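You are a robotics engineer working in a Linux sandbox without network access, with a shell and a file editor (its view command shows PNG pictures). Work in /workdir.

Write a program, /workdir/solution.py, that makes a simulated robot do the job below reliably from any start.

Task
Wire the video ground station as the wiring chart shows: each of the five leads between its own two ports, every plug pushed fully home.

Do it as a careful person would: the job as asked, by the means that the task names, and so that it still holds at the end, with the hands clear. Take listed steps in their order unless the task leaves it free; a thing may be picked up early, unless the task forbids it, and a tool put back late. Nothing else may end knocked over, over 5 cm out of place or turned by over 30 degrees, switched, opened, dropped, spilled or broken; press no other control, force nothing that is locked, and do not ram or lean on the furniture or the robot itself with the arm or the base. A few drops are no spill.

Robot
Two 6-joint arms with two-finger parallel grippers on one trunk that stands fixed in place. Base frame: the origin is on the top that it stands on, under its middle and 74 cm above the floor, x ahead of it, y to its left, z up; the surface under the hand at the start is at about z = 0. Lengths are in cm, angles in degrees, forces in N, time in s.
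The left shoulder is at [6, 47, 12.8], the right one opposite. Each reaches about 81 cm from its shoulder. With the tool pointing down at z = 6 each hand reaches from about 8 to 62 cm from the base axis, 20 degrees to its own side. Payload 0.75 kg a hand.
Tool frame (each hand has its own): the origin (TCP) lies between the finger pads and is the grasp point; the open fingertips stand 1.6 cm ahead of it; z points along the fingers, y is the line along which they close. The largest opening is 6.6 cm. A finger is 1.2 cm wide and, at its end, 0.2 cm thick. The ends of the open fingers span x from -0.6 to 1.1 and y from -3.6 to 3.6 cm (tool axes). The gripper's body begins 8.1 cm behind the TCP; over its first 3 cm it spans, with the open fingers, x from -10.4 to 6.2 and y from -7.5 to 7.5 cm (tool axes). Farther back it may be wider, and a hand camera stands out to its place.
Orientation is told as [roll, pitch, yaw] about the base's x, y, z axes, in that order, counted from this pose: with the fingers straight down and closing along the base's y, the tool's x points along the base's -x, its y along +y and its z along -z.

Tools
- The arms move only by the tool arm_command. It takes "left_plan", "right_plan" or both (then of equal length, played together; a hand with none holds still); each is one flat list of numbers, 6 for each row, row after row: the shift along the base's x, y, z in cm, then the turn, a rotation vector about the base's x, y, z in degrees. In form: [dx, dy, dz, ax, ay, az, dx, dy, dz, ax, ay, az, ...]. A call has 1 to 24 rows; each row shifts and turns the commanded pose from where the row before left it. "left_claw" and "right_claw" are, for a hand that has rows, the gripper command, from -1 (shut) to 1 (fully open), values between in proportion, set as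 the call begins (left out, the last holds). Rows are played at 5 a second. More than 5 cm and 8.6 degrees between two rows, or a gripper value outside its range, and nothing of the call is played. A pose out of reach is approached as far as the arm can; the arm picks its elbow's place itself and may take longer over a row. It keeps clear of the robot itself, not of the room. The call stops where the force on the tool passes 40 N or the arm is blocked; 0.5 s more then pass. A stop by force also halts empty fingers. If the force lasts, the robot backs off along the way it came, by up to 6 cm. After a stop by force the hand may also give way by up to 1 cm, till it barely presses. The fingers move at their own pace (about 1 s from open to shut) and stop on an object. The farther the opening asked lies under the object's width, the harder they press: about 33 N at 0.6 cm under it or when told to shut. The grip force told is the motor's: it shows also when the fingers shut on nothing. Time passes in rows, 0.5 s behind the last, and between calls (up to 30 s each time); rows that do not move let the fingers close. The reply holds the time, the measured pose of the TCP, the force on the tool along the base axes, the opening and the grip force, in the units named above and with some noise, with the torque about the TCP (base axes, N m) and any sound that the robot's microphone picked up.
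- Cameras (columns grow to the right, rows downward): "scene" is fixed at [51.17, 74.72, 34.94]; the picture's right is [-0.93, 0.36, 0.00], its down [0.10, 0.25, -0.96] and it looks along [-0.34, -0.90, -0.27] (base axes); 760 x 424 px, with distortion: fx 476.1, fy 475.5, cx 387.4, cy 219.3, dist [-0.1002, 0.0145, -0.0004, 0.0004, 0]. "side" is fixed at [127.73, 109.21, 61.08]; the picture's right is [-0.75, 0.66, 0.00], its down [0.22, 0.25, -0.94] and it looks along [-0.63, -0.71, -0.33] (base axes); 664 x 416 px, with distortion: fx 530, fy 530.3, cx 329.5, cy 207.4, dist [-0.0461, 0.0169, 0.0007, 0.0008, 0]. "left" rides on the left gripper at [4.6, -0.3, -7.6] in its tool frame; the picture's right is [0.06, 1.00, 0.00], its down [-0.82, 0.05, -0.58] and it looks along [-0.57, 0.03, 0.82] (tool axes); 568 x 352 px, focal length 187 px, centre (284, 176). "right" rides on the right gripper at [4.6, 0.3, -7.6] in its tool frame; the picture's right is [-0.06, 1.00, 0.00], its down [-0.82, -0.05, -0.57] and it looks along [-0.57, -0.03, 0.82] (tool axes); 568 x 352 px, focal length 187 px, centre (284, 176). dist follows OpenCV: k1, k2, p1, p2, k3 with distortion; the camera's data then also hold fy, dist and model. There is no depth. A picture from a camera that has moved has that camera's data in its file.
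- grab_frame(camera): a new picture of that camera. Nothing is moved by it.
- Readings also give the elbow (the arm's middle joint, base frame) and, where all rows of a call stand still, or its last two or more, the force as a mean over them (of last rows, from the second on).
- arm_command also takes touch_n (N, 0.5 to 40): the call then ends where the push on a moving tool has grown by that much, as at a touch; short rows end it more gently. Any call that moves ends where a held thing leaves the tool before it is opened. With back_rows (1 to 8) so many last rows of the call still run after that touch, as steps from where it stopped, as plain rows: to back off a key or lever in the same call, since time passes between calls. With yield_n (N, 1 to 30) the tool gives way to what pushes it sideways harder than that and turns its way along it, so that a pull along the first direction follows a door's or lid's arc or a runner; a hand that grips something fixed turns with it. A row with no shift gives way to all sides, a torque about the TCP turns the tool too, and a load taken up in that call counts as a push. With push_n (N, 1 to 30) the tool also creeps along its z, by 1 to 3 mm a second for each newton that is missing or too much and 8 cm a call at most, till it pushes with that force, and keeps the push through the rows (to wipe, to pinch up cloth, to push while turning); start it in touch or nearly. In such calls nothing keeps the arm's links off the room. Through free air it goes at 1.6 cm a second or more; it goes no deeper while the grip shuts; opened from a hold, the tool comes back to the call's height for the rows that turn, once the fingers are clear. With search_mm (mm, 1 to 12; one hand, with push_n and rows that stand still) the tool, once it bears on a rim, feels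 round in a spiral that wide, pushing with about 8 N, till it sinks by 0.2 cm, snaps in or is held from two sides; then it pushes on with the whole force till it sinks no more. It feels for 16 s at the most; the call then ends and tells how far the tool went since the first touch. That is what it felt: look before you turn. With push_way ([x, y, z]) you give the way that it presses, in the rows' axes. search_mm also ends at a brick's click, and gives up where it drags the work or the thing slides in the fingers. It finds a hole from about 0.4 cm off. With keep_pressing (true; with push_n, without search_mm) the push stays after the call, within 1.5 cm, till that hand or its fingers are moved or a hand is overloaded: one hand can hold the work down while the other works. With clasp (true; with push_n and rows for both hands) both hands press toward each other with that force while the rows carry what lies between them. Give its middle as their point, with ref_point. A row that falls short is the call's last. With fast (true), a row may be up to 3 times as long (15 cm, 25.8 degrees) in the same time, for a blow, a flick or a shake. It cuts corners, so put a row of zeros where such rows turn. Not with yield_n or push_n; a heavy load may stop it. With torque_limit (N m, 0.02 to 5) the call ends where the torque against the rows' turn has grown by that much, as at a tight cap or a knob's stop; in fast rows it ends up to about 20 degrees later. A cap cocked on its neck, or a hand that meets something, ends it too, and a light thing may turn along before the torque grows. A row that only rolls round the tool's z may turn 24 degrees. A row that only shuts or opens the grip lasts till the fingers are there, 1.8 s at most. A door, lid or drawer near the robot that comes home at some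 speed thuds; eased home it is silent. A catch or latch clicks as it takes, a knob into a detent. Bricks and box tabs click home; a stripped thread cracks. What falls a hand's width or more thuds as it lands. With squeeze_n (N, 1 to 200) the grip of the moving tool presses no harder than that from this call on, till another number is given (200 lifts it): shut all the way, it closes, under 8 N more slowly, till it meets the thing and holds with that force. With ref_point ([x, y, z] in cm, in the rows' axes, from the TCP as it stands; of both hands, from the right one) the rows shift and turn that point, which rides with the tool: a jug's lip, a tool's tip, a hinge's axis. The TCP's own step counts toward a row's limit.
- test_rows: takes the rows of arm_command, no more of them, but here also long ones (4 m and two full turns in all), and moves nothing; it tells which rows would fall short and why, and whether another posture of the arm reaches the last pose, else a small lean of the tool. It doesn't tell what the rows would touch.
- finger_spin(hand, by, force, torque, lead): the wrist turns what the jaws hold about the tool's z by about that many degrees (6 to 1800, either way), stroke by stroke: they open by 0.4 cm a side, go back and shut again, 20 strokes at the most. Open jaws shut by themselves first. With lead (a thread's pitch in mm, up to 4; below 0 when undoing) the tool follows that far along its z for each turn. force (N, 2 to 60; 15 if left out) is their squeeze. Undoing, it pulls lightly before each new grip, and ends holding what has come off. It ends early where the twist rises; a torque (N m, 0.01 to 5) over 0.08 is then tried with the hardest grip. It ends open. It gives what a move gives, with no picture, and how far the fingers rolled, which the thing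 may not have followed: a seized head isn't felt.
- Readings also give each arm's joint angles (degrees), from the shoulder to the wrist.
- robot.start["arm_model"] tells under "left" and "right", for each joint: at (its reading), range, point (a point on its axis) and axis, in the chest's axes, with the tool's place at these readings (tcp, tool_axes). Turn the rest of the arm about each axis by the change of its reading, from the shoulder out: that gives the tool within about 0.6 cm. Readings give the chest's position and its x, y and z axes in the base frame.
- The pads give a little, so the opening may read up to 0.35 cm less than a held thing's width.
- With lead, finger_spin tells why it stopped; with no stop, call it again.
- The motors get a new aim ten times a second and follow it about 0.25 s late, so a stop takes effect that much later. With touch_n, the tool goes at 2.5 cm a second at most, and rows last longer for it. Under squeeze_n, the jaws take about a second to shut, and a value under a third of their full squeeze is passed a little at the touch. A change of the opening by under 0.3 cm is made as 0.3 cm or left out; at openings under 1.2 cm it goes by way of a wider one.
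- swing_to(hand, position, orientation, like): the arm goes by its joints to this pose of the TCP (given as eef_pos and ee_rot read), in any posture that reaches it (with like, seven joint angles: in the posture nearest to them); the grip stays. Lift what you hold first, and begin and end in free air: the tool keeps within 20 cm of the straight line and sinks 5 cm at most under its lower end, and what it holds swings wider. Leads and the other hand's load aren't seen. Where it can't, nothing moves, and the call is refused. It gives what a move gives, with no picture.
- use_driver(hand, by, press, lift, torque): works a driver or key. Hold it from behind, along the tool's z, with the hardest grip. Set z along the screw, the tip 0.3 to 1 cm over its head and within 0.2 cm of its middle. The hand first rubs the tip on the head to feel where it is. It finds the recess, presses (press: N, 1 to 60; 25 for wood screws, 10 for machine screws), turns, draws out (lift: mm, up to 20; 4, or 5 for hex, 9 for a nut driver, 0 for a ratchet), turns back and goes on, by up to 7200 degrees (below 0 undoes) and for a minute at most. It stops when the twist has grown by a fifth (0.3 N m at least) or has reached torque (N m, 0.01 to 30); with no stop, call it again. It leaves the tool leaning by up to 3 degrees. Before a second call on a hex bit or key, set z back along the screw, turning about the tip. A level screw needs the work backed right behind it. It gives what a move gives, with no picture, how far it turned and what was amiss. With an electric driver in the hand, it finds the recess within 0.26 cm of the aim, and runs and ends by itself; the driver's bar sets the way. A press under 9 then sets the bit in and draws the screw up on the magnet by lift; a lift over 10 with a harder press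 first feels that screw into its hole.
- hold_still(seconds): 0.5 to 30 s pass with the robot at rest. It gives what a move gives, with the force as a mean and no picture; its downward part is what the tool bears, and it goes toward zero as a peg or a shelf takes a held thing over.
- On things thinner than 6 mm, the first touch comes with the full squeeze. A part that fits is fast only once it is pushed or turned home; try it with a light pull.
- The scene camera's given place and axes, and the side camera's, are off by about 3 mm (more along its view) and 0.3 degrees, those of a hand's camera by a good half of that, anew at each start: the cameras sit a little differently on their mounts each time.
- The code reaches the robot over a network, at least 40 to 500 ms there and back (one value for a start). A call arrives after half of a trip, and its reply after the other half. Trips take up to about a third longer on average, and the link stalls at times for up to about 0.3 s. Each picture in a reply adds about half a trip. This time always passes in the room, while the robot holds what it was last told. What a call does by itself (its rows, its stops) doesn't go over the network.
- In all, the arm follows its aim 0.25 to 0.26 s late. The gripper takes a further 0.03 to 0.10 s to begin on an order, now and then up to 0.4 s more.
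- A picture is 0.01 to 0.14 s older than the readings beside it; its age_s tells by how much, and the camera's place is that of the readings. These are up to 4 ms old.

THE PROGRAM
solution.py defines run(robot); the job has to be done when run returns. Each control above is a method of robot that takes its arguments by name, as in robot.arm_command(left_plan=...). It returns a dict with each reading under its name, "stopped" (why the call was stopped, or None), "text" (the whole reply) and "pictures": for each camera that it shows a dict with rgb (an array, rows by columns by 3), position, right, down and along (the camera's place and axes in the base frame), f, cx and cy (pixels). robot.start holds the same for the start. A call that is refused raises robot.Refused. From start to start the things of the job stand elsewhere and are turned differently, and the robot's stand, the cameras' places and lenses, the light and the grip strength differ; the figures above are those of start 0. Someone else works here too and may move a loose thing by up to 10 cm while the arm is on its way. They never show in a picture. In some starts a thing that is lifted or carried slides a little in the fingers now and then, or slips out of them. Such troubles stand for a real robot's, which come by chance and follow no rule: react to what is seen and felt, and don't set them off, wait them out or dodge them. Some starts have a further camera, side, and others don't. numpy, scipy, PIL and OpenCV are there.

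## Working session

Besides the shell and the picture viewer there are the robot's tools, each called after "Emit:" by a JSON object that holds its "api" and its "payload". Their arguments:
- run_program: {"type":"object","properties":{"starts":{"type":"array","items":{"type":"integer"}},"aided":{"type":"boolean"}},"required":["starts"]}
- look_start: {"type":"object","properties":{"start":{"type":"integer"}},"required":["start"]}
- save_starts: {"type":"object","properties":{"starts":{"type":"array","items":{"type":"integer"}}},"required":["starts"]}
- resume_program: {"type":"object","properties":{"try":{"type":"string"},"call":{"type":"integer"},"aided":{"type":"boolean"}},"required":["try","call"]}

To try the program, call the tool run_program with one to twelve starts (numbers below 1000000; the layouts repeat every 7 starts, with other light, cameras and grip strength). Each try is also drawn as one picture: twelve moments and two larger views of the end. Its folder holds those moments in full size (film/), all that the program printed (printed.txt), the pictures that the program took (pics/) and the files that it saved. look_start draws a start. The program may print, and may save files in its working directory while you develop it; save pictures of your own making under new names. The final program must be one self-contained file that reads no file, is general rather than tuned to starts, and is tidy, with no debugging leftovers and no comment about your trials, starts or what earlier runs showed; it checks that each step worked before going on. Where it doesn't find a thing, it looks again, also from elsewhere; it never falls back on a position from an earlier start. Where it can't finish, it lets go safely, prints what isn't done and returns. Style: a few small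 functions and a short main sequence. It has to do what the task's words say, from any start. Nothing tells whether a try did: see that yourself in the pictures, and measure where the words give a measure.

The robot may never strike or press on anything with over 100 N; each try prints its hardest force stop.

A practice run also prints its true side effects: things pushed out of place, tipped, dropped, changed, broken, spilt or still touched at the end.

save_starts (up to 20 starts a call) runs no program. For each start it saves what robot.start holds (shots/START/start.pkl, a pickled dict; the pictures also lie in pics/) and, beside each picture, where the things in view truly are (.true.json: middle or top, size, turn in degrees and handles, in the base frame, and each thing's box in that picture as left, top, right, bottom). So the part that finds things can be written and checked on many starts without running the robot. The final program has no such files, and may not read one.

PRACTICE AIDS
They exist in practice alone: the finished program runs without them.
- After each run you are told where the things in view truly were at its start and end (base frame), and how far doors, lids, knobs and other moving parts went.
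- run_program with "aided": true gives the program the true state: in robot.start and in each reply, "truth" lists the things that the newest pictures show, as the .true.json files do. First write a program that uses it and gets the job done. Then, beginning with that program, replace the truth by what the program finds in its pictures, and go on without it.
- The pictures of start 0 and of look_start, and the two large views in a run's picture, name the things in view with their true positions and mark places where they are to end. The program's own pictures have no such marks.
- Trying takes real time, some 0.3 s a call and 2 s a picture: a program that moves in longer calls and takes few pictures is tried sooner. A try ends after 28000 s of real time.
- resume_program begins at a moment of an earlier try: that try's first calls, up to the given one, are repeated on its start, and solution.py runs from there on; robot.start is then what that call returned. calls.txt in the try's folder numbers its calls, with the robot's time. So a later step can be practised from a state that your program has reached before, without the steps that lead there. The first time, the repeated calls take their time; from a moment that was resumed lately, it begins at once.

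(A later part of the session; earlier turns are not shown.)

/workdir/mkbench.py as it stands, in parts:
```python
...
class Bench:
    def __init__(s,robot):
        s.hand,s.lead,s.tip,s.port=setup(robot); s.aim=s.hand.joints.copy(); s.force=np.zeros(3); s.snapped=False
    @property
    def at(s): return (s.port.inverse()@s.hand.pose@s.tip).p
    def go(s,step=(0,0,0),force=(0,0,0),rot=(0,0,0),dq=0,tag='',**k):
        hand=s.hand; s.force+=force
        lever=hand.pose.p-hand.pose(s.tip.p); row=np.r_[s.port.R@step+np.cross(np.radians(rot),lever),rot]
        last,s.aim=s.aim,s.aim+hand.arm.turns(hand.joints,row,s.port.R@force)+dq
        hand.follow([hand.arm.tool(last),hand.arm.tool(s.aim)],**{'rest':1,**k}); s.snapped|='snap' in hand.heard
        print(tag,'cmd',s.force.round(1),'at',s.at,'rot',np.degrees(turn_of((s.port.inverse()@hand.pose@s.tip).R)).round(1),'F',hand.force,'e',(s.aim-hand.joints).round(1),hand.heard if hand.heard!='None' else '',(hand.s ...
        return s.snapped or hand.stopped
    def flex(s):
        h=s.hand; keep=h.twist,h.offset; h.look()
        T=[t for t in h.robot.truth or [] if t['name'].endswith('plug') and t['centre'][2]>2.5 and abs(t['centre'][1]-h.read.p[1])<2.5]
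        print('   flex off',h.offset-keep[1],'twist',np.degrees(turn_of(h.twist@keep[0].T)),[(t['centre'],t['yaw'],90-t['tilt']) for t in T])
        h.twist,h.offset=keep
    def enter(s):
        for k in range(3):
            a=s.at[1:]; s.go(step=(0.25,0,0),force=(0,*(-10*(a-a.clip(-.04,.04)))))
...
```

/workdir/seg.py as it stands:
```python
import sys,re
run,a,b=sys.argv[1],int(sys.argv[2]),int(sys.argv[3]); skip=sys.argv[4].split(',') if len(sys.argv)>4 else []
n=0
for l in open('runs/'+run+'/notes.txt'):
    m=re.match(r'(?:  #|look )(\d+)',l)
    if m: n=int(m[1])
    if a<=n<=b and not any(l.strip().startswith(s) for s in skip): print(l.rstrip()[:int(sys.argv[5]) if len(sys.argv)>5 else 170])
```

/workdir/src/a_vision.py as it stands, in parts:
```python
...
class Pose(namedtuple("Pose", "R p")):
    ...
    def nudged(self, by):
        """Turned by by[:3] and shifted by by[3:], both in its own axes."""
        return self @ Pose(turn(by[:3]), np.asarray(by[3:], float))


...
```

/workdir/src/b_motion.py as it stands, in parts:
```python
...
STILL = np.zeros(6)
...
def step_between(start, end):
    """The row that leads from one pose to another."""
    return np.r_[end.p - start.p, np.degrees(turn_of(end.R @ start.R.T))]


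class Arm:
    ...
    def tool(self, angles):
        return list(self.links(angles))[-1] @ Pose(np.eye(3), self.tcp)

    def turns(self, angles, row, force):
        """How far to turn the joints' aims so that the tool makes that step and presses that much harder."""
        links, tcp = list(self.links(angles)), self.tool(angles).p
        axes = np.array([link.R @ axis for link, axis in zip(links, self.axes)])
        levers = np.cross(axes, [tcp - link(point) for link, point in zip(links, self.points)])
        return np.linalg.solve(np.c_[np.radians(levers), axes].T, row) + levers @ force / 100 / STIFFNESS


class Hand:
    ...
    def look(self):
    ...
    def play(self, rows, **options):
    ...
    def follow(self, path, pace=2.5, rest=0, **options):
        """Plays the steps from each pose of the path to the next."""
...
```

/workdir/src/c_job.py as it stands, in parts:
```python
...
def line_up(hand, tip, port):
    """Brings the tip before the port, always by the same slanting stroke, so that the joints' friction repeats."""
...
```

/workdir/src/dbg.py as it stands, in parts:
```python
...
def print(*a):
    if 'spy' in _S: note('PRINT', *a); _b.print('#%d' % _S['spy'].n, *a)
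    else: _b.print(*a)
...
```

```bash
cd /workdir && python leans2.py 010_start7 010_start8 010_start9 010_start10 010_start11 010_start12 010_start13 | cut -c1-230
```

```text
blue monitor VIDEO r 8 #341  14.00 True at[ 0.58  0.00  0.06] rot[ 0.20  0.20 -0.80] F[18  3 -4] cmd[12 -3 -3] yaw 180.0 pitch 1 | 6:0.45
blue monitor VIDEO r 11#336  14.00 True at[ 0.50  0.04  0.03] rot[-0.20  0.20 -0.50] F[17  4 -5] cmd[12 -3  0] yaw 180.0 pitch 0 | 10:0.43
blue monitor VIDEO r 12#437  16.00 True at[ 0.50  0.11  0.04] rot[ 0.20  0.50 -1.00] F[20  1 -7] cmd[14 -4 -1] yaw 180.0 pitch 0 | 12:0.47
blue monitor VIDEO r 13#478  16.00 True at[ 0.63 -0.03  0.06] rot[ 0.20  0.30 -0.50] F[21  8 -5] cmd[14 -2 -2] yaw 180.0 pitch 0 | 12:0.55 14:0.63
blue monitor VIDEO r 10#285  18.00 True at[ 0.57  0.00  0.10] rot[ 0.30  0.20 -1.30] F[20  6 -5] cmd[16 -1 -2] yaw 179.0 pitch 0 | 8:0.41
blue monitor VIDEO r 7 #339  28.00 True at[ 0.66  0.04  0.10] rot[ 0.10  0.20 -0.60] F[23  9 -7] cmd[18 -2 -2] yaw 180.0 pitch 0 | 12:0.48 14:0.54 16:0.63
blue recorder OUT  r 11#292  16.00 True at[ 0.54  0.00  0.01] rot[ 0.20 -0.10 -1.30] F[19 11 -6] cmd[14  0 -1] yaw 180.0 pitch 0 | 8:0.26 14:0.52
blue recorder OUT  r 12#263  16.00 True at[ 0.50  0.14  0.05] rot[-0.10  0.10 -0.80] F[15 -3 -4] cmd[14 -5 -2] yaw 180.0 pitch -1 | 10:0.43
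blue recorder OUT  r 10#239  18.00 True at[ 0.57 -0.00  0.00] rot[ 0.20  0.30 -1.20] F[22 11 -6] cmd[16  0 -1] yaw 180.0 pitch 0 | 12:0.51
blue recorder OUT  r 13#432  18.00 True at[ 0.62 -0.06 -0.02] rot[ 0.00  0.30 -0.50] F[21 14 -7] cmd[ 16   1   0] yaw 180.0 pitch 0 | 16:0.54 16:0.62
blue recorder OUT  r 7 #290  28.00 True at[ 0.69 -0.00  0.05] rot[-0.20  0.40 -0.70] F[23 13 -6] cmd[ 18   0   1] yaw 181.0 pitch 0 | 14:0.61
blue recorder OUT  r 8 #289  28.00 True at[ 0.58 -0.06  0.06] rot[ 0.30  0.20 -1.20] F[23 11 -5] cmd[ 18   0   0] yaw 180.0 pitch 1 | 16:0.51
green hub 9        l 7 #661  14.00 True at[ 0.63 -0.15 -0.04] rot[-0.20  0.30  0.40] F[17  1 -9] cmd[ 14   6   1] yaw 180.0 pitch -2 | 10:0.53
green hub 9        l 8 #668  16.00 True at[ 0.69 -0.09  0.04] rot[-0.00  0.20  1.00] F[17 -6 -9] cmd[ 14   1   0] yaw 181.0 pitch 0 | 8:0.54
green hub 9        l 9 #508  16.00 True at[ 0.60  0.03  0.04] rot[-0.20 -0.30  0.20] F[19 -9 -6] cmd[14  1 -2] yaw 180.0 pitch 0 | 8:0.44
green hub 9        l 10#458  16.00 True at[ 0.65  0.10 -0.01] rot[-0.60  0.40  1.50] F[ 18 -10  -8] cmd[14 -2  0] yaw 180.0 pitch 0 | 10:0.57
green hub 9        l 11#613  16.00 True at[ 0.76 -0.03  0.20] rot[ 0.60  0.40  0.10] F[16 -3  0] cmd[14  1 -6] yaw 180.0 pitch -2 | 8:0.56
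green hub 9        l 11#560  28.00 Fals at[ 0.26 -0.03  0.01] rot[-0.20  0.60  0.90] F[ 23  -9 -11] cmd[ 18   0   0] yaw 180.0 pitch -4 | 
green hub 9        l 11#587  28.00 Fals at[ 0.36 -0.07  0.08] rot[ 0.70  0.60 -0.10] F[21 -6 -7] cmd[ 18   2   0] yaw 181.0 pitch -7 | 
green hub 9        l 12#811  28.00 True at[ 0.80  0.03  0.04] rot[-0.20  0.30  1.20] F[20 -7 -8] cmd[ 18   1   0] yaw 180.0 pitch -4 | 6:0.41 12:0.67 14:0.77
green receiver 9   l 9 #564  12.00 True at[ 0.51 -0.02  0.11] rot[-0.10  0.60  1.00] F[17 -6  1] cmd[10  0 -6] yaw 181.0 pitch 0 | 6:0.38
green receiver 9   l 7 #715  14.00 True at[ 0.62 -0.15  0.01] rot[-0.10  0.30  0.30] F[ 13  -1 -11] cmd[ 14   5   0] yaw 180.0 pitch 0 | 8:0.47
green receiver 9   l 8 #717  14.00 True at[ 0.60 -0.05  0.07] rot[-0.60  0.00  0.80] F[20 -8 -4] cmd[12  0 -2] yaw 180.0 pitch 0 | 8:0.47
green receiver 9   l 10#506  14.00 True at[ 0.65  0.08  0.10] rot[-0.10  0.30  0.80] F[15 -8 -5] cmd[12  0 -5] yaw 180.0 pitch 0 | 8:0.53
green receiver 9   l 11#669  14.00 True at[ 0.63  0.01  0.06] rot[ 0.00  0.30  0.40] F[16 -5 -5] cmd[12  1 -1] yaw 180.0 pitch 0 | 6:0.46 8:0.54
red hub 12         r 7 #244  16.00 True at[ 0.51 -0.03  0.00] rot[ 0.10  0.20 -1.00] F[15  7 -8] cmd[ 14   0   0] yaw 182.0 pitch 0 | 6:0.19 10:0.41
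red hub 12         r 8 #192  16.00 True at[ 0.59  0.03 -0.00] rot[ 0.20  0.00 -1.20] F[15  4 -8] cmd[14 -1  0] yaw 180.0 pitch 0 | 6:0.34 8:0.43
red hub 12         r 9 #244  16.00 True at[ 0.48  0.07  0.08] rot[ 0.00  0.30 -0.80] F[14  3 -5] cmd[14 -1 -4] yaw 181.0 pitch -3 | 8:0.17 10:0.41
red hub 12         r 10#147  16.00 True at[ 0.62 -0.01  0.04] rot[ 0.30  0.40 -1.00] F[16  8 -7] cmd[ 14   0   0] yaw 180.0 pitch 0 | 10:0.50 14:0.62
red hub 12         r 11#174  16.00 True at[ 0.63 -0.02  0.02] rot[-0.30  0.40 -1.00] F[19 13 -3] cmd[14 -1 -1] yaw 180.0 pitch 0 | 12:0.56
red hub 12         r 12#153  28.00 True at[ 0.74  0.16  0.05] rot[-0.30  0.20 -0.20] F[21  4 -4] cmd[18 -3  0] yaw 180.0 pitch 2 | 10:0.60
red hub 12         r 13#330  28.00 True at[ 0.65 -0.10  0.05] rot[ 0.20  0.40 -1.10] F[22 17 -7] cmd[ 18   1   0] yaw 180.0 pitch 0 | 10:0.51
red monitor 12     r 7 #183  14.00 True at[ 0.66 -0.03  0.04] rot[-0.40  0.20 -0.00] F[16  9 -8] cmd[12 -1  0] yaw 180.0 pitch 0 | 12:0.63
red monitor 12     r 8 #240  14.00 True at[ 0.81 -0.01  0.05] rot[ 0.00 -0.40 -0.60] F[14  7 -2] cmd[14 -1 -3] yaw 180.0 pitch 1 | 8:0.48 12:0.59 14:0.81
red monitor 12     r 9 #291  14.00 True at[ 0.56  0.03  0.08] rot[ 0.30 -0.20 -1.00] F[18 10 -4] cmd[12  0 -3] yaw 180.0 pitch 3 | 8:0.43 12:0.56
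red monitor 12     r 10#195  16.00 True at[ 0.64  0.01  0.02] rot[ 0.00  0.00 -1.40] F[17  7 -8] cmd[14  0 -1] yaw 180.0 pitch 1 | 8:0.48
red monitor 12     r 11#244  16.00 True at[ 0.61 -0.01  0.02] rot[-0.00  0.20 -0.50] F[18  7 -6] cmd[ 14   0   0] yaw 180.0 pitch 0 | 10:0.50
red monitor 12     r 12#213  16.00 True at[ 0.62  0.12 -0.01] rot[ 0.30  0.20 -0.90] F[18  3 -5] cmd[14 -1  0] yaw 180.0 pitch -1 | 8:0.47 10:0.55
red monitor 12     r 13#381  28.00 True at[ 0.89 -0.06  0.08] rot[ 0.40  0.10 -1.10] F[24 13 -6] cmd[18  1 -3] yaw 181.0 pitch 0 | 6:0.58 10:0.79
white hub 5        l 11# 77  16.00 True at[ 0.56  0.02  0.01] rot[-0.00  0.00  0.50] F[ 19 -10  -6] cmd[ 14   1   0] yaw 180.0 pitch 0 | 14:0.55
white hub 5        l 9 #189  18.00 True at[ 0.58  0.03  0.13] rot[-0.10  0.10  0.80] F[ 20 -10   1] cmd[16  0 -6] yaw 180.0 pitch 0 | 6:0.30 10:0.45
white hub 5        l 7 # 53  28.00 Fals at[ 0.48 -0.18  0.03] rot[ 0.20  0.40  0.20] F[21  0 -3] cmd[18  6 -1] yaw 180.0 pitch 0 | 
white hub 5        l 7 # 82  28.00 True at[ 0.51 -0.16  0.05] rot[ 0.40  0.30  0.10] F[19  3 -4] cmd[18  6 -2] yaw 180.0 pitch 2 | 10:0.36 14:0.46
white hub 5        l 8 # 55  28.00 True at[ 0.49 -0.09  0.14] rot[ 0.40  0.50  0.90] F[19 -1  1] cmd[18  3 -6] yaw 180.0 pitch -1 | 10:0.38
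white hub 5        l 9 #103  28.00 Fals at[ 0.50 -0.00  0.13] rot[ 0.30  0.40  0.40] F[ 23 -10   0] cmd[18  1 -4] yaw 180.0 pitch 0 | 14:0.40 16:0.48
white hub 5        l 9 #129  28.00 Fals at[ 0.45 -0.02  0.10] rot[-0.00  0.60  0.60] F[22 -8 -3] cmd[18  0 -3] yaw 180.0 pitch 1 | 
white hub 5        l 9 #154  28.00 Fals at[ 0.50 -0.04  0.08] rot[-0.00  0.60  0.50] F[20 -4 -8] cmd[ 18   1   0] yaw 181.0 pitch 1 | 18:0.48
white hub 5        l 10# 56  28.00 True at[ 0.47  0.12  0.07] rot[ 0.00 -0.10  0.40] F[ 22 -13  -6] cmd[18 -2  0] yaw 180.0 pitch 0 | 18:0.44
white hub 5        l 11# 52  28.00 Fals at[ 0.31 -0.02  0.06] rot[ 0.20  0.40  0.30] F[ 18  -6 -10] cmd[ 18   1   0] yaw 180.0 pitch 0 | 
white hub 5        l 12#100  28.00 True at[ 0.47 -0.04  0.02] rot[-0.10  0.00  0.90] F[20 -5 -6] cmd[18  0 -2] yaw 180.0 pitch 0 | 
white hub 5        l 13#149  28.00 True at[ 0.41 -0.10  0.01] rot[ 0.00  0.40  0.10] F[19 -3 -7] cmd[18  2 -1] yaw 181.0 pitch -1 | 12:0.26
white recorder 5   r 12# 51  16.00 True at[ 0.54  0.11  0.03] rot[ 0.10  0.20 -0.60] F[17  3 -3] cmd[14 -3  0] yaw 181.0 pitch 0 | 8:0.38 10:0.46
white recorder 5   r 13#279  18.00 True at[ 0.59 -0.07  0.04] rot[ 0.20  0.10 -0.90] F[22 13 -4] cmd[16 -1  0] yaw 180.0 pitch 0 | 12:0.49
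white recorder 5   r 7 #131  28.00 True at[ 0.36 -0.05  0.04] rot[-0.00  0.60 -1.20] F[22 12 -7] cmd[ 18   0   0] yaw 180.0 pitch 0 | 6:0.26
white recorder 5   r 8 #146  28.00 True at[ 0.28 -0.04  0.01] rot[ 0.30  0.20 -1.40] F[20  4 -9] cmd[18 -1  0] yaw 180.0 pitch 0 | 
white recorder 5   r 9 # 53  28.00 True at[ 0.43  0.07  0.04] rot[ 0.20  0.30 -1.00] F[18  3 -9] cmd[18 -1  0] yaw 180.0 pitch 0 | 6:0.23 14:0.33
white recorder 5   r 10#103  28.00 True at[ 0.46  0.02  0.03] rot[ 0.40  0.40 -0.80] F[20  7 -8] cmd[ 18   0   0] yaw 180.0 pitch 0 | 18:0.41
white recorder 5   r 11#123  28.00 True at[ 0.31  0.03 -0.03] rot[ 0.40  0.20 -1.20] F[21  9 -9] cmd[ 18   0   1] yaw 180.0 pitch 0 | 
white recorder 5   r 13# 54  28.00 Fals at[ 0.39 -0.04  0.12] rot[-0.20  1.90 -1.00] F[20  9 -4] cmd[ 18   0   0] yaw 180.0 pitch 2 | 
white recorder 5   r 13# 76  28.00 Fals at[ 0.92  0.01  0.21] rot[-0.20 12.00 -3.10] F[ 23  10   4] cmd[ 18   5   3] yaw 177.0 pitch 3 | 18:0.93
white recorder 5   r 13#196  28.00 Fals at[ 0.47 -0.12  0.07] rot[ 0.20  0.20 -1.30] F[22 18 -5] cmd[ 18   1   0] yaw 180.0 pitch 0 | 
white recorder 5   r 13#222  28.00 Fals at[ 0.57 -0.05  0.12] rot[ 0.10  0.20 -0.80] F[21 11 -4] cmd[18  0 -1] yaw 181.0 pitch -3 | 
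yellow receiver VI l 8 #566  16.00 True at[ 1.03 -0.10  0.04] rot[-0.00 -0.00  0.60] F[19 -6 -4] cmd[ 14   1   0] yaw 180.0 pitch 0 | 
yellow receiver VI l 9 #458  28.00 True at[ 0.82 -0.03  0.15] rot[ 0.20 -0.70  0.80] F[22 -7 -1] cmd[18  0 -6] yaw 179.0 pitch -3 | 8:0.61
yellow receiver VI l 10#376  28.00 Fals at[ 0.99  0.07  0.07] rot[ 0.20  0.30  1.00] F[ 24 -12  -9] cmd[18  1 -2] yaw 181.0 pitch 0 | 6:0.79 8:0.89
yellow receiver VI l 10#413  28.00 True at[ 0.72 -0.01  0.04] rot[ 0.20  0.50 -1.70] F[25 -2  6] cmd[18  2 -2] yaw 178.0 pitch -2 | 
yellow receiver VI l 11#438  28.00 True at[ 1.37  0.00  0.10] rot[ 0.20  0.10  0.40] F[ 28 -10 -13] cmd[28  1 -2] yaw 180.0 pitch 1 | 6:0.84 28:1.37
yellow receiver VI l 13#786  28.00 True at[ 0.86 -0.05  0.06] rot[ 0.30 -1.70  0.50] F[22 -8 -8] cmd[ 18   0   1] yaw 180.0 pitch -5 | 8:0.64 18:0.83
yellow recorder IN l 8 #506  16.00 True at[ 1.00 -0.00  0.09] rot[ 0.20  0.30  1.00] F[ 18 -16  -1] cmd[14 -1 -2] yaw 179.0 pitch 0 | 6:0.48 6:0.79 8:0.87
yellow recorder IN l 12#495  18.00 Fals at[ 1.01 -0.01 -0.02] rot[ 0.00  0.20  0.50] F[ 19 -11  -9] cmd[ 16   0   1] yaw 180.0 pitch 0 | 8:0.82 10:0.89 14:1.00
yellow recorder IN r 10#330  16.00 True at[ 0.96 -0.02 -0.03] rot[ 0.20  0.40 -0.90] F[18 10 -6] cmd[ 14   0   1] yaw 180.0 pitch 0 | 6:0.76
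yellow recorder IN r 12#759  16.00 True at[ 0.87  0.14  0.09] rot[-0.10  0.40  0.00] F[17 -4  0] cmd[14 -6 -4] yaw 181.0 pitch -3 | 6:0.40 8:0.72
yellow recorder IN r 11#491  18.00 True at[ 0.88  0.07  0.04] rot[ 0.00  0.30 -1.10] F[18  6 -4] cmd[16 -1 -3] yaw 180.0 pitch 1 | 6:0.36 6:0.68
yellow recorder IN r 12#531  18.00 Fals at[ 0.70  0.18  0.06] rot[ 0.00 -0.90  0.60] F[ 18 -13   8] cmd[18 -6 -4] yaw 181.0 pitch -1 | 
yellow recorder IN r 12#639  18.00 Fals at[ 0.81  0.17  0.06] rot[-0.30 -2.80 -1.30] F[19 -9  9] cmd[18 -5 -4] yaw 179.0 pitch -1 | 
yellow recorder IN r 7 #428  28.00 Fals at[ 1.13 -0.06  0.06] rot[ 0.30  0.60 -1.30] F[22 15 -7] cmd[ 18   1   0] yaw 181.0 pitch 0 | 8:0.93 10:1.01 14:1.10
yellow recorder IN r 7 #465  28.00 Fals at[ 0.96 -0.11  0.06] rot[ 0.20 -2.00 -2.30] F[ 22  18   3] cmd[18  6 -3] yaw 179.0 pitch 0 | 
yellow recorder IN r 7 #500  28.00 Fals at[ 0.98 -0.12  0.08] rot[ 0.10 -3.70 -2.10] F[ 21  15   6] cmd[18  6 -6] yaw 179.0 pitch -1 | 
yellow recorder IN r 7 #536  28.00 Fals at[ 0.90 -0.09  0.07] rot[-0.20 -3.80 -1.50] F[ 21  11   6] cmd[18  2 -6] yaw 180.0 pitch -1 | 
yellow recorder IN r 7 #572  28.00 Fals at[ 0.94 -0.10  0.07] rot[ 0.10 -2.90 -1.60] F[ 22  13   6] cmd[18  3 -4] yaw 180.0 pitch -1 | 
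yellow recorder IN r 7 #607  28.00 Fals at[ 0.88 -0.10  0.08] rot[ 0.20 -3.10 -1.70] F[ 22  12   6] cmd[18  3 -6] yaw 180.0 pitch -2 | 
yellow recorder IN r 7 #771  28.00 Fals at[ 0.94 -0.12  0.06] rot[ 0.00 -4.10 -2.00] F[ 23  15   6] cmd[18  6 -6] yaw 180.0 pitch -1 | 
yellow recorder IN r 7 #806  28.00 Fals at[ 0.83 -0.11  0.09] rot[ 0.10 -3.40 -2.60] F[ 23  19   6] cmd[18  6 -6] yaw 179.0 pitch -1 | 
yellow recorder IN r 9 #409  28.00 True at[ 1.13  0.06  0.03] rot[ 0.10  0.10 -1.00] F[18  6 -7] cmd[18 -1 -3] yaw 180.0 pitch 3 | 6:0.80 6:1.02
yellow recorder IN r 12#567  28.00 Fals at[ 0.80  0.14  0.12] rot[ 0.30 -3.30 -0.60] F[19 -6  8] cmd[18 -3 -6] yaw 181.0 pitch -1 | 
yellow recorder IN r 12#604  28.00 Fals at[ 0.77  0.14  0.06] rot[ 0.00 -2.50 -1.40] F[18 -5  6] cmd[18 -2 -5] yaw 180.0 pitch -1 | 
yellow recorder IN r 12#676  28.00 Fals at[ 0.76  0.14  0.08] rot[-0.00 -3.10 -1.80] F[18 -4  8] cmd[18 -2 -6] yaw 180.0 pitch -1 | 
yellow recorder IN r 12#712  28.00 Fals at[ 0.73  0.13  0.06] rot[ 0.00 -3.20 -1.90] F[21 -1  8] cmd[18 -2 -6] yaw 179.0 pitch -2 | 
yellow recorder IN r 13#531  28.00 Fals at[ 0.61 -0.10  0.07] rot[ 0.20  4.00 -3.00] F[21 15 -6] cmd[ 18   5   0] yaw 179.0 pitch 4 | 
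yellow recorder IN r 13#560  28.00 Fals at[ 1.06 -0.10  0.05] rot[-0.10 -0.70 -0.90] F[22 17 -8] cmd[ 18   1   0] yaw 179.0 pitch 1 | 6:0.61 6:0.89
yellow recorder IN r 13#598  28.00 Fals at[ 0.92 -0.13  0.05] rot[ 0.10 -1.20 -1.50] F[ 23  13   6] cmd[18  2 -2] yaw 180.0 pitch 0 | 
yellow recorder IN r 13#634  28.00 Fals at[ 0.97 -0.12  0.04] rot[ 0.40 -2.40 -0.50] F[ 21  11   2] cmd[18  3 -2] yaw 181.0 pitch 0 | 
yellow recorder IN r 13#669  28.00 Fals at[ 0.92 -0.09  0.07] rot[ 0.20 -2.10  0.00] F[ 21  10   6] cmd[18  2 -5] yaw 181.0 pitch 0 | 
yellow recorder IN r 13#705  28.00 Fals at[ 0.99 -0.14  0.06] rot[-0.00 -3.30 -1.30] F[ 24  17   8] cmd[18  5 -6] yaw 180.0 pitch 0 | 
yellow recorder IN r 13#740  28.00 True at[ 0.95 -0.09  0.05] rot[ 0.10 -1.40 -0.40] F[ 24  14   6] cmd[18  2 -3] yaw 181.0 pitch -1 | 
```

```bash
cd /workdir && python seg.py 010_start11 52 76 'look,miss,find_tip' 260 | cut -c1-260 | tail -32
```

```text
lean [ 0.23 -0.04  0.03] [0.39 0.31 0.08] [ 7.8 -3.6 -6.3] [6.   0.71 0.  ]
  #60 t=83 l 2x [-0.61 -0.03  0.02  0.12  0.29 -0.66] p=[14.73, 5.01, 5.66] r=[3.6, -32.5, -177.7] F=[12.4, -8.6, -4.0] o=1.65 w=-125.3
lean [ 0.24 -0.03  0.04] [0.39 0.31 0.08] [12.4 -8.6 -4. ] [8.   0.71 0.  ]
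  #61 t=84 l 2x [-0.59 -0.02  0.01  0.12  0.29 -0.66] p=[14.72, 5.01, 5.66] r=[3.5, -32.5, -177.5] F=[13.3, -7.3, -6.6] o=1.65 w=-125.1
lean [ 0.25 -0.02  0.04] [0.31 0.32 0.23] [13.3 -7.3 -6.6] [10.    0.71 -0.01]
  #62 t=85 l 2x [-0.59 -0.01  0.02  0.12  0.29 -0.66] p=[14.71, 5.0, 5.64] r=[3.4, -32.5, -177.3] F=[15.4, -10.4, -6.3] o=1.65 w=-124.9
lean [ 0.26 -0.01  0.02] [0.23 0.33 0.38] [ 15.4 -10.4  -6.3] [12.    0.71 -0.03]
  #63 t=86 l 2x [-0.59 -0.01  0.02  0.13  0.28 -0.66] p=[14.68, 5.0, 5.64] r=[3.4, -32.4, -177.3] F=[18.2, -9.0, -6.6] o=1.65 w=-124.9
lean [ 0.29 -0.01  0.02] [0.23 0.43 0.37] [18.2 -9.  -6.6] [14.    0.71 -0.03]
  #64 t=87 l 2x [-0.61  0.    0.02  0.13  0.28 -0.66] p=[14.67, 5.01, 5.67] r=[3.4, -32.5, -177.4] F=[16.7, -3.3, -10.0] o=1.65 w=-124.9
lean [ 0.3  -0.02  0.05] [0.23 0.32 0.28] [ 16.7  -3.3 -10. ] [16.    0.71 -0.03]
  #65 t=88 l 2x [-0.59  0.01  0.01  0.15  0.28 -0.66] p=[14.66, 5.01, 5.68] r=[3.4, -32.4, -177.4] F=[18.3, -5.5, -9.8] o=1.65 w=-124.8
lean [ 0.31 -0.02  0.06] [0.23 0.42 0.27] [18.3 -5.5 -9.8] [18.    0.71 -0.14]
  #66 t=89 l 3x [-2.89  0.16  0.08  0.72  1.38 -3.28] p=[14.41, 5.04, 5.75] r=[3.2, -32.7, -177.6] F=[-0.6, 2.4, -1.4] o=1.65 w=-124.9 ['stopped in row 3 (left hand): the arm was blocked; the commanded pose is now the measured one']
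leaned [ 0.56 -0.07  0.14] [-0.6  2.4 -1.4] 28.00 False stopped in row 3 (left hand): the arm was blocked; the commanded pose is now the measured one
depth [ 0.55  0.01 -0.03]
lean [ 0.55  0.01 -0.03] [-0.03  2.94  1.63] [-0.6  2.4 -1.4] [0. 0. 0.]
  #68 t=90 l 2x [ 0.25  0.   -0.    0.    0.    0.  ] p=[14.41, 5.04, 5.75] r=[3.2, -32.6, -177.7] F=[-4.4, 5.7, -2.5] o=1.65 w=-124.9
lean [ 0.54  0.   -0.03] [-0.03  3.04  1.53] [-4.4  5.7 -2.5] [0. 0. 0.]
  #69 t=91 l 2x [ 0.25  0.   -0.    0.    0.    0.  ] p=[14.42, 5.04, 5.75] r=[3.2, -32.6, -177.8] F=[-4.8, 6.5, -3.3] o=1.65 w=-125.0
lean [ 0.53 -0.   -0.03] [-0.04  3.03  1.43] [-4.8  6.5 -3.3] [0. 0. 0.]
  #70 t=92 l 2x [ 0.25  0.   -0.    0.   -0.    0.  ] p=[14.42, 5.02, 5.74] r=[3.1, -32.7, -178.1] F=[-5.4, 5.7, -4.1] o=1.65 w=-125.1
lean [ 0.54 -0.   -0.04] [-0.13  2.92  1.08] [-5.4  5.7 -4.1] [0. 0. 0.]
  #71 t=93 l 2x [ 0.58  0.07 -0.01 -0.1  -0.29  0.65] p=[14.43, 5.01, 5.74] r=[3.1, -32.8, -178.2] F=[-5.1, 3.2, -0.2] o=1.65 w=-125.2
lean [ 0.53  0.   -0.03] [-0.14  2.82  0.99] [-5.1  3.2 -0.2] [-2.  0.  0.]
  #72 t=94 l 2x [ 0.59  0.08 -0.01 -0.09 -0.29  0.65] p=[14.46, 5.01, 5.74] r=[2.9, -32.9, -178.1] F=[-8.9, 6.2, -1.1] o=1.65 w=-125.1
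lean [ 0.5  -0.   -0.03] [-0.31  2.72  0.99] [-8.9  6.2 -1.1] [-4.  0.  0.]
  #73 t=95 l 2x [ 0.61  0.09 -0.01 -0.09 -0.3   0.65] p=[15.85, 5.21, 5.68] r=[3.0, -32.4, -176.6] F=[-1.1, 2.6, -1.0] o=1.65 w=-125.1
lean [-0.9  -0.12 -0.11] [-0.17  3.28  2.52] [-1.1  2.6 -1. ] [-6.  0.  0.]
leaned [-0.9  -0.12 -0.11] [-1.1  2.6 -1. ] -6.00 False None
  #74 t=96 l 2x [-1.09 -0.06 -0.03  0.41  0.55 -1.07] p=[15.86, 5.17, 5.63] r=[3.0, -32.1, -176.4] F=[0.9, -0.6, 0.6] o=1.65 w=-124.8
  #76 t=99 l 9x [-0.27 -0.18 -0.06 -0.32  3.34 -2.77] p=[15.69, 5.09, 4.9] r=[2.5, -35.9, -179.0] F=[5.5, -7.5, -2.7] o=1.65 w=-128.3
```

```bash
cd /workdir && cat > src/x2.py <<'E'
def run(robot):
    b=Bench(robot); b.enter()
    for k in range(4):
        if b.go(force=(4,0,0)): return
    for k in range(5):
        if b.go(force=(4,0,0),rest=0,pace=5,tag='one'): break
    b.flex()
E
python mkbench.py src/x2.py 010_start11:52 010_start7:53 010_start9:103 010_start13:54
```

```text
(no output)
```

Emit:
{"api": "resume_program", "payload": {"try": "010_start11", "call": 52, "aided": true}}

```text
start 11: the program ran to its end; ended at 84 s after 10 calls; force stops 0; side effects: station white lead b is still touched; picture: runs/013_start11/film.png
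truly, at the start (base frame, cm): blue lead middle [28.8, -26.5, 0.3]; blue plug middle [17.7, -27.3, 0.6], turned 78.0 degrees; blue plug middle [18.9, -21.3, 0.6], turned 78.0 degrees; red lead middle [35.3, -11.0, 0.3]; red plug middle [26.9, -18.3, 0.6], turned 114.0 degrees; red plug middle [24.3, -12.6, 0.6], turned 114.0 degrees; white lead middle [31.7, 2.5, 0.2]; white plug middle [24.1, -5.6, 0.5], turned 121.0 degrees; white plug middle [21.0, -0.3, 0.5], turned 121.0 degrees; yellow lead middle [34.2, 13.9, 0.3]; yellow plug middle [25.2, 6.9, 0.6], turned 112.0 degrees; yellow plug middle [22.9, 12.7, 0.6], turned 112.0 degrees; green lead middle [27.9, 26.7, 0.3]; green plug middle [16.9, 25.3, 0.6], turned 81.0 degrees; green plug middle [17.8, 31.4, 0.6], turned 81.0 degrees
truly, at the end (base frame, cm): blue lead middle [28.8, -26.5, 0.3]; blue plug middle [17.7, -27.3, 0.6], turned 78.0 degrees; blue plug middle [18.9, -21.3, 0.6], turned 78.0 degrees; red lead middle [35.3, -11.0, 0.3]; red plug middle [26.9, -18.3, 0.6], turned 114.0 degrees; red plug middle [24.3, -12.6, 0.6], turned 114.0 degrees; white lead middle [28.2, 4.2, 1.1]; white plug middle [24.1, -5.6, 0.5], turned 121.0 degrees; white plug middle [13.9, 5.4, 3.6], turned 90.0 degrees; yellow lead middle [34.2, 13.9, 0.3]; yellow plug middle [25.2, 6.9, 0.6], turned 112.0 degrees; yellow plug middle [22.9, 12.7, 0.6], turned 112.0 degrees; green lead middle [27.9, 26.7, 0.3]; green plug middle [16.9, 25.3, 0.6], turned 81.0 degrees; green plug middle [17.8, 31.4, 0.6], turned 81.0 degrees; wiring chart middle [-18.4, 14.0, 13.3], turned 89.0 degrees
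#1  cmd [0.  0.2 0. ] at [-0.16 -0.06 -0.04] rot [-0.1  0.1 -0.1] F [ 5.1 -8.2 -1.9] e [-0.   0.   0.   0.1 -0.1 -0.1]  
#2  cmd [0.  0.4 0. ] at [-0.03 -0.09  0.03] rot [-0.1  0.2 -0.1] F [ 3.4 -7.2 -2.3] e [ 0.1  0.1  0.   0.2 -0.1 -0.1]  
#3  cmd [0. 1. 0.] at [ 0.06 -0.02  0.01] rot [-0.1  0.3  0.1] F [ 5.  -6.1 -3.5] e [ 0.3 -0.1  0.3  0.3 -0.4 -0.3]  
#4  cmd [4. 1. 0.] at [ 0.2  -0.02  0.02] rot [0.  0.3 0.2] F [ 7.4 -6.7 -5.3] e [ 1.5  0.1  0.2  0.7  0.2 -0.3]  
#5  cmd [8. 1. 0.] at [ 0.25 -0.03  0.03] rot [-0.1  0.3  0.3] F [11.7 -9.7 -5.5] e [ 2.7  0.2  0.1  1.   0.6 -0.5]  
#6  cmd [12.  1.  0.] at [ 0.32 -0.02  0.04] rot [-0.1  0.3  0.5] F [14.8 -9.5 -5.1] e [ 4.1  0.3  0.2  1.4  1.1 -0.6]  
#7  cmd [16.  1.  0.] at [0.37 0.   0.04] rot [-0.1  0.3  0.3] F [18.8 -8.6 -7.4] e [ 5.3  0.3  0.4  1.8  1.4 -0.6]  
#8 one cmd [20.  1.  0.] at [ 0.55 -0.01  0.05] rot [-0.   0.3 -0.1] F [21.7 -9.3 -6. ] e [ 6.4  0.4  0.5  2.2  1.7 -0.4]  
#9 one cmd [24.  1.  0.] at [ 1.03 -0.02  0.05] rot [-0.1 -0.1 -0.4] F [ 23.1  -7.9 -10.3] e [ 7.3  0.4  0.4  2.3  2.  -0.4] snap 
#10    flex off [ 0.    0.01 -0.03] twist [-0.06 -0.01 -0.09] [([13.9, 5.4, 3.6], 90.0, 0)]
```

Emit:
{"api": "resume_program", "payload": {"try": "010_start7", "call": 53, "aided": true}}

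```text
start 7: the program ran to its end; ended at 99 s after 10 calls; force stops 0; side effects: station white lead b is still touched; picture: runs/014_start7/film.png
truly, at the start (base frame, cm): blue lead middle [30.3, -34.7, 0.3]; blue plug middle [19.2, -34.2, 0.6], turned 71.0 degrees; blue plug middle [21.2, -28.3, 0.6], turned 71.0 degrees; red lead middle [41.6, -6.5, -0.1]; red plug middle [30.6, -8.9, 0.7], turned 85.0 degrees; red plug middle [31.5, -0.6, 1.0], turned 74.0 degrees; white lead middle [33.2, -4.2, 0.2]; white plug middle [22.2, -4.8, 0.5], turned 78.0 degrees; white plug middle [23.4, 1.2, 0.5], turned 75.0 degrees; yellow lead middle [31.0, 12.8, 0.3]; yellow plug middle [20.1, 9.4, 0.6], turned 92.0 degrees; yellow plug middle [20.0, 15.6, 0.6], turned 92.0 degrees; green lead middle [38.6, 25.2, 0.2]; green plug middle [29.5, 18.8, 0.6], turned 109.0 degrees; green plug middle [27.5, 24.7, 0.6], turned 109.0 degrees
truly, at the end (base frame, cm): blue lead middle [30.3, -34.7, 0.3]; blue plug middle [19.2, -34.2, 0.6], turned 71.0 degrees; blue plug middle [21.2, -28.3, 0.6], turned 71.0 degrees; red lead middle [41.7, -6.3, -0.1]; red plug middle [30.6, -8.9, 0.6], turned 85.0 degrees; red plug middle [32.4, 1.8, 0.6], turned 59.0 degrees; white lead middle [28.3, 3.2, 1.6]; white plug middle [21.8, -4.6, 0.5], turned 104.0 degrees; white plug middle [14.7, 5.5, 3.7], turned 91.0 degrees; yellow lead middle [31.0, 12.8, 0.3]; yellow plug middle [20.1, 9.4, 0.6], turned 92.0 degrees; yellow plug middle [20.0, 15.6, 0.6], turned 92.0 degrees; green lead middle [38.6, 25.2, 0.2]; green plug middle [29.5, 18.8, 0.6], turned 109.0 degrees; green plug middle [27.5, 24.7, 0.6], turned 109.0 degrees; wiring chart middle [-20.2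, 0.8, 13.3], turned 84.0 degrees
#1  cmd [0. 0. 0.] at [-0.21 -0.    0.01] rot [-0.   0.  -0.1] F [ 4.  -8.4 -2.1] e [-0.1  0.   0.   0.  -0.   0.1]  
#2  cmd [0. 0. 0.] at [-0.01 -0.03  0.09] rot [-0.   0.1 -0.1] F [ 3.9 -7.8 -2.9] e [ 0.1  0.1  0.1  0.1 -0.1  0. ]  
#3  cmd [ 0.   0.  -0.5] at [ 0.03 -0.05  0.04] rot [-0.   0.2  0.2] F [ 4.4 -7.7 -2.7] e [ 0.2  0.1  0.1  0.1 -0.   0.1]  
#4  cmd [ 4.   0.  -0.5] at [ 0.22 -0.11  0.04] rot [0.  0.1 0.6] F [ 7.7 -7.6 -1.3] e [ 1.4  0.4 -0.3  0.3  0.6 -0.2]  
#5  cmd [ 8.   0.  -0.5] at [ 0.25 -0.14  0.05] rot [0.  0.1 0.7] F [12.1 -5.3 -5.8] e [ 2.7  0.5 -0.4  0.8  1.  -0.3]  
#6  cmd [12.   0.  -0.5] at [ 0.26 -0.15  0.03] rot [-0.1  0.2  0.7] F [13.  -4.5 -7. ] e [ 3.9  0.6 -0.3  1.2  1.4 -0.3]  
#7  cmd [16.   0.  -0.5] at [ 0.27 -0.18  0.03] rot [0.  0.2 0.6] F [17.2 -3.9 -6.7] e [ 5.2  0.7 -0.2  1.7  1.7 -0.3]  
#8 one cmd [20.   0.  -0.5] at [ 0.29 -0.21  0.06] rot [-0.   0.2  0.4] F [18.  -1.6 -8.4] e [ 6.5  0.7 -0.2  2.2  1.9 -0. ]  
#9 one cmd [24.   0.  -0.5] at [ 0.18 -0.08  0.15] rot [0.1 0.1 0.5] F [ 3.3 -4.9  0.6] e [ 7.9  0.6  0.4  2.6  2.  -0.1]  stopped in row 1 (left hand): 
#10    flex off [-0.   -0.01 -0.02] twist [-0.06  0.05  0.04] [([14.7, 5.5, 3.7], 91.0, 3)]
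```

```bash
cd /workdir && python - <<'E'
s=open('mkbench.py').read()
s=s.replace("        print(tag,'cmd'","        (print if s.loud else note)(tag,'cmd'")
s=s.replace("s.force=np.zeros(3); s.snapped=False","s.force=np.zeros(3); s.snapped=False; s.loud=False; s.hand.clears=lambda p:True; s.hand.look()")
s=s.replace("    def enter(s):","""    def reset(s,off=(0,0)):
        h=s.hand
        if s.at[0]>-0.3:
            if not h.stopped:
                eased=s.j0+h.arm.turns(s.j0,step_between(s.p0,h.pose),np.zeros(3)); h.follow([h.arm.tool(s.aim),h.arm.tool(eased)],pace=1.2,rest=1)
            for k in range(12):
                h.play([np.r_[0.5,0,0,0,0,0],STILL])
                if s.at[0]<-0.3: break
        goal=s.port.nudged([0,0,0,0,*off])
        line_up(h,s.tip,goal); h.look(); line_up(h,s.tip,goal); s.begin()
    def begin(s):
        s.aim=s.hand.joints.copy(); s.j0=s.aim.copy(); s.p0=s.hand.pose; s.force=np.zeros(3); s.snapped=False
    def enter(s):""")
open('mkbench.py','w').write(s)
E
cat > src/x2.py <<'E'
def run(robot):
    b=Bench(robot); b.begin()
    for off in [(0,0),(.08,0),(.16,0),(-.08,0),(-.16,0),(0,-.08),(0,-.16),(0,.08),(0,.16),(.08,-.08),(.16,-.16)]:
        b.reset(off); out=[b.at]
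        b.go(step=(0.25,0,0)); b.go(step=(0.25,0,0)); b.go(step=(0.25,0,0)); out.append(b.at)
        b.go(force=(4,0,0)); out.append(b.at); b.go(force=(4,0,0)); out.append(b.at)
        print(off,*out,b.hand.force)
E
python mkbench.py src/x2.py 010_start11:52 010_start7:53 010_start9:103 010_start13:54
```

```text
(no output)
```

Emit:
{"api": "resume_program", "payload": {"try": "010_start7", "call": 53, "aided": true}}

```text
start 7: the program ran to its end; ended at 254 s after 119 calls; force stops 0; side effects: station white lead b is still touched; picture: runs/015_start7/film.png
truly, at the start (base frame, cm): blue lead middle [30.3, -34.7, 0.3]; blue plug middle [19.2, -34.2, 0.6], turned 71.0 degrees; blue plug middle [21.2, -28.3, 0.6], turned 71.0 degrees; red lead middle [41.6, -6.5, -0.1]; red plug middle [30.6, -8.9, 0.7], turned 85.0 degrees; red plug middle [31.5, -0.6, 1.0], turned 74.0 degrees; white lead middle [33.2, -4.2, 0.2]; white plug middle [22.2, -4.8, 0.5], turned 78.0 degrees; white plug middle [23.4, 1.2, 0.5], turned 75.0 degrees; yellow lead middle [31.0, 12.8, 0.3]; yellow plug middle [20.1, 9.4, 0.6], turned 92.0 degrees; yellow plug middle [20.0, 15.6, 0.6], turned 92.0 degrees; green lead middle [38.6, 25.2, 0.2]; green plug middle [29.5, 18.8, 0.6], turned 109.0 degrees; green plug middle [27.5, 24.7, 0.6], turned 109.0 degrees
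truly, at the end (base frame, cm): blue lead middle [30.3, -34.7, 0.3]; blue plug middle [19.2, -34.2, 0.6], turned 71.0 degrees; blue plug middle [21.2, -28.3, 0.6], turned 71.0 degrees; red lead middle [41.7, -6.3, -0.1]; red plug middle [30.6, -8.9, 0.6], turned 85.0 degrees; red plug middle [32.3, 1.7, 0.6], turned 59.0 degrees; white lead middle [28.3, 3.3, 1.5]; white plug middle [21.8, -4.6, 0.5], turned 111.0 degrees; white plug middle [14.8, 5.3, 3.5], turned 91.0 degrees; yellow lead middle [31.0, 12.8, 0.3]; yellow plug middle [20.1, 9.4, 0.6], turned 92.0 degrees; yellow plug middle [20.0, 15.6, 0.6], turned 92.0 degrees; green lead middle [38.6, 25.2, 0.2]; green plug middle [29.5, 18.8, 0.6], turned 109.0 degrees; green plug middle [27.5, 24.7, 0.6], turned 109.0 degrees; wiring chart middle [-20.2, 0.8, 13.3], turned 84.0 degrees
#7 (0, 0) [-0.46 -0.01  0.01] [ 0.02 -0.09 -0.02] [ 0.19 -0.1  -0.01] [ 0.24 -0.12 -0.02] [12.6 -5.3 -7.5]
#18 (0.08, 0) [-0.59  0.08 -0.02] [ 0.01  0.04 -0.03] [ 0.15  0.01 -0.04] [ 0.24 -0.05 -0.01] [ 8.5 -3.8 -7.1]
#29 (0.16, 0) [-0.47  0.18 -0.06] [ 0.02  0.18 -0.02] [ 0.02  0.13 -0.01] [0.01 0.09 0.01] [12.3 -7.8 -4.6]
#40 (-0.08, 0) [-0.64 -0.07 -0.02] [ 0.   -0.11 -0.01] [ 0.07 -0.13 -0.  ] [ 0.18 -0.14 -0.  ] [10.8 -8.3 -4.2]
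#52 (-0.16, 0) [-0.53 -0.19  0.03] [ 0.03 -0.24 -0.  ] [ 0.03 -0.27  0.  ] [ 0.03 -0.33  0.01] [10.6 -2.1 -5.7]
#63 (0, -0.08) [-0.62  0.01 -0.08] [-0.01 -0.03 -0.02] [ 0.18 -0.04 -0.01] [ 0.25 -0.09 -0.01] [ 9.5 -5.8 -4.3]
#74 (0, -0.16) [-0.56  0.03 -0.21] [ 0.01  0.   -0.22] [ 0.16 -0.01 -0.1 ] [ 0.24 -0.1  -0.11] [ 9.7 -5.4 -5.3]
#85 (0, 0.08) [-0.58  0.05  0.09] [0.06 0.02 0.07] [ 0.05 -0.01  0.07] [ 0.07 -0.05  0.07] [11.8 -5.7 -7.1]
#96 (0, 0.16) [-0.58  0.01  0.15] [ 0.02 -0.04  0.06] [ 0.17 -0.05  0.08] [ 0.26 -0.1   0.09] [ 9.  -4.4 -7.9]
#107 (0.08, -0.08) [-0.54  0.09 -0.03] [0.04 0.07 0.07] [ 0.22 -0.02  0.06] [ 0.26 -0.07  0.06] [ 9.7 -4.9 -5.3]
#119 (0.16, -0.16) [-0.51  0.13 -0.13] [ 0.1   0.09 -0.13] [ 0.1   0.05 -0.14] [ 0.11  0.01 -0.13] [10.8 -4.3 -2.1]
```

```bash
cd /workdir && cat > src/x2.py <<'E'
def run(robot):
    b=Bench(robot); b.begin(); sg=b.hand.sign
    def start():
        b.reset((0,0))
        for k in range(3): b.go(step=(0.25,0,0))
        for k in range(3): b.go(force=(4,0,0))
        return [b.at]
    for name,moves in (('y',[dict(force=(0,4*sg,0))]*5),('z',[dict(force=(0,0,-3.5))]*5),('yz',[dict(force=(0,3*sg,-2))]*5),
                       ('roll',[dict(rot=(r,0,0)) for r in (1.5,1.5,-4.5,-1.5,3)]),('pitch',[dict(rot=(0,r,0)) for r in (1,1,-3,-1,2)])):
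        out=start()
        for m in moves:
            if b.go(**m): print('SNAP'); b.flex(); return
            out.append(b.at)
        print(name,*out,b.hand.force); b.flex()
E
python mkbench.py src/x2.py 010_start11:52 010_start7:53 010_start9:103 010_start13:54
```

```text
(no output)
```

Emit:
{"api": "resume_program", "payload": {"try": "010_start7", "call": 53, "aided": true}}

```text
start 7: the program ran to its end; ended at 214 s after 100 calls; force stops 0; side effects: station white lead b is still touched; picture: runs/016_start7/film.png
truly, at the start (base frame, cm): blue lead middle [30.3, -34.7, 0.3]; blue plug middle [19.2, -34.2, 0.6], turned 71.0 degrees; blue plug middle [21.2, -28.3, 0.6], turned 71.0 degrees; red lead middle [41.6, -6.5, -0.1]; red plug middle [30.6, -8.9, 0.7], turned 85.0 degrees; red plug middle [31.5, -0.6, 1.0], turned 74.0 degrees; white lead middle [33.2, -4.2, 0.2]; white plug middle [22.2, -4.8, 0.5], turned 78.0 degrees; white plug middle [23.4, 1.2, 0.5], turned 75.0 degrees; yellow lead middle [31.0, 12.8, 0.3]; yellow plug middle [20.1, 9.4, 0.6], turned 92.0 degrees; yellow plug middle [20.0, 15.6, 0.6], turned 92.0 degrees; green lead middle [38.6, 25.2, 0.2]; green plug middle [29.5, 18.8, 0.6], turned 109.0 degrees; green plug middle [27.5, 24.7, 0.6], turned 109.0 degrees
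truly, at the end (base frame, cm): blue lead middle [30.3, -34.7, 0.3]; blue plug middle [19.2, -34.2, 0.6], turned 71.0 degrees; blue plug middle [21.2, -28.3, 0.6], turned 71.0 degrees; red lead middle [41.7, -6.3, -0.1]; red plug middle [30.6, -8.9, 0.6], turned 85.0 degrees; red plug middle [32.4, 1.7, 0.6], turned 59.0 degrees; white lead middle [26.2, 5.2, 3.7]; white plug middle [21.0, -4.7, 0.5], turned 130.0 degrees; white plug middle [14.3, 5.3, 4.3], turned 90.0 degrees; yellow lead middle [31.0, 12.8, 0.3]; yellow plug middle [20.1, 9.4, 0.6], turned 92.0 degrees; yellow plug middle [20.0, 15.6, 0.6], turned 92.0 degrees; green lead middle [38.6, 25.2, 0.2]; green plug middle [29.5, 18.8, 0.6], turned 109.0 degrees; green plug middle [27.5, 24.7, 0.6], turned 109.0 degrees; wiring chart middle [-20.2, 0.8, 13.3], turned 84.0 degrees
#13 y [ 0.26 -0.15 -0.02] [ 0.3  -0.12 -0.03] [ 0.33 -0.12 -0.03] [ 0.34 -0.1  -0.03] [ 0.35 -0.09 -0.03] [ 0.37 -0.08 -0.03] [11.8 20.3 -2.9]
#14    flex off [ 0.02 -0.13  0.04] twist [-0.15 -0.02 -0.03] [([14.5, 5.3, 3.6], 89.0, 0)]
#35 z [ 0.26 -0.08  0.21] [ 0.26 -0.09  0.21] [ 0.27 -0.09  0.2 ] [ 0.36 -0.12  0.19] [ 0.41 -0.12  0.12] [ 0.43 -0.12  0.06] [12.  -1.8  9.4]
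#36    flex off [-0.02 -0.1   0.  ] twist [-0.12  0.03  0.01] [([14.4, 5.4, 3.6], 91.0, 1)]
#57 yz [ 0.14 -0.09  0.14] [ 0.3  -0.09  0.23] [ 0.31 -0.1   0.23] [ 0.31 -0.09  0.23] [ 0.31 -0.09  0.13] [ 0.31 -0.07  0.09] [11.5 15.9  6.7]
#58    flex off [-0.01 -0.13  0.04] twist [-0.11  0.04 -0.06] [([14.6, 5.3, 3.6], 88.0, 0)]
#76 roll [ 0.43 -0.09  0.04] [ 0.47 -0.12  0.26] [ 0.46 -0.14  0.35] [ 0.51 -0.12  0.34] [ 0.54 -0.12  0.31] [ 0.54 -0.13  0.39] [ 7.4  3.8 -6.5]
#77    flex off [-0.01 -0.09  0.04] twist [-0.03  0.08 -0.04] [([14.4, 5.4, 3.9], 91.0, 8)]
#99 pitch [ 0.13 -0.17  0.1 ] [ 0.24 -0.19  0.28] [ 0.47 -0.19  0.65] [ 0.48 -0.08  0.46] [ 0.49 -0.06  0.43] [ 0.88 -0.08  0.87] [8.9 3.2 2.1]
#100    flex off [-0.01 -0.11  0.02] twist [-0.07  0.14 -0.01] [([14.3, 5.3, 4.3], 90.0, 42)]
```

```bash
cd /workdir && python - <<'E'
s=open('mkbench.py').read()
s=s.replace("        last,s.aim=s.aim,s.aim+hand.arm.turns(hand.joints,row,s.port.R@force)+dq\n",
"        last,s.aim=s.aim,s.aim+hand.arm.turns(hand.joints,row,s.port.R@force)+dq\n        s.aim[0]=hand.joints[0]+np.clip(s.aim[0]-hand.joints[0],-s.cap,s.cap)\n")
s=s.replace("s.loud=False;","s.loud=False; s.cap=6.9;")
s=s.replace("for k in range(12):","for k in range(14):")
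open('mkbench.py','w').write(s)
E
cat > src/x2.py <<'E'
def run(robot):
    b=Bench(robot); b.begin(); sg=b.hand.sign
    W=lambda y,z:dict(force=(0,y*sg,z))
    plans={'wy':[W(9,0),W(9,0),W(-9,0),W(-9,0)]*2,'wrist':[dict(force=(3,0,0))]*6,'wyz':[W(9,-6),W(9,-6),W(-9,6),W(-9,6)]*2,'wristz':[dict(force=(3,0,-2))]*6}
    for name in list(plans):
        b.reset((0,0))
        if b.at[0]>-0.3: print('stuck'); break
        for k in range(3): b.go(step=(0.25,0,0))
        out=[]
        for m in [dict(force=(5.5,0,0))]*4+plans[name]:
            done=b.go(**m); out.append(b.at[0])
            if done: break
        print(name,np.array(out),b.at,b.snapped,b.hand.stopped,b.hand.force); b.flex()
E
python mkbench.py src/x2.py 010_start11:52 010_start7:53 010_start9:103 010_start13:54
```

```text
(no output)
```

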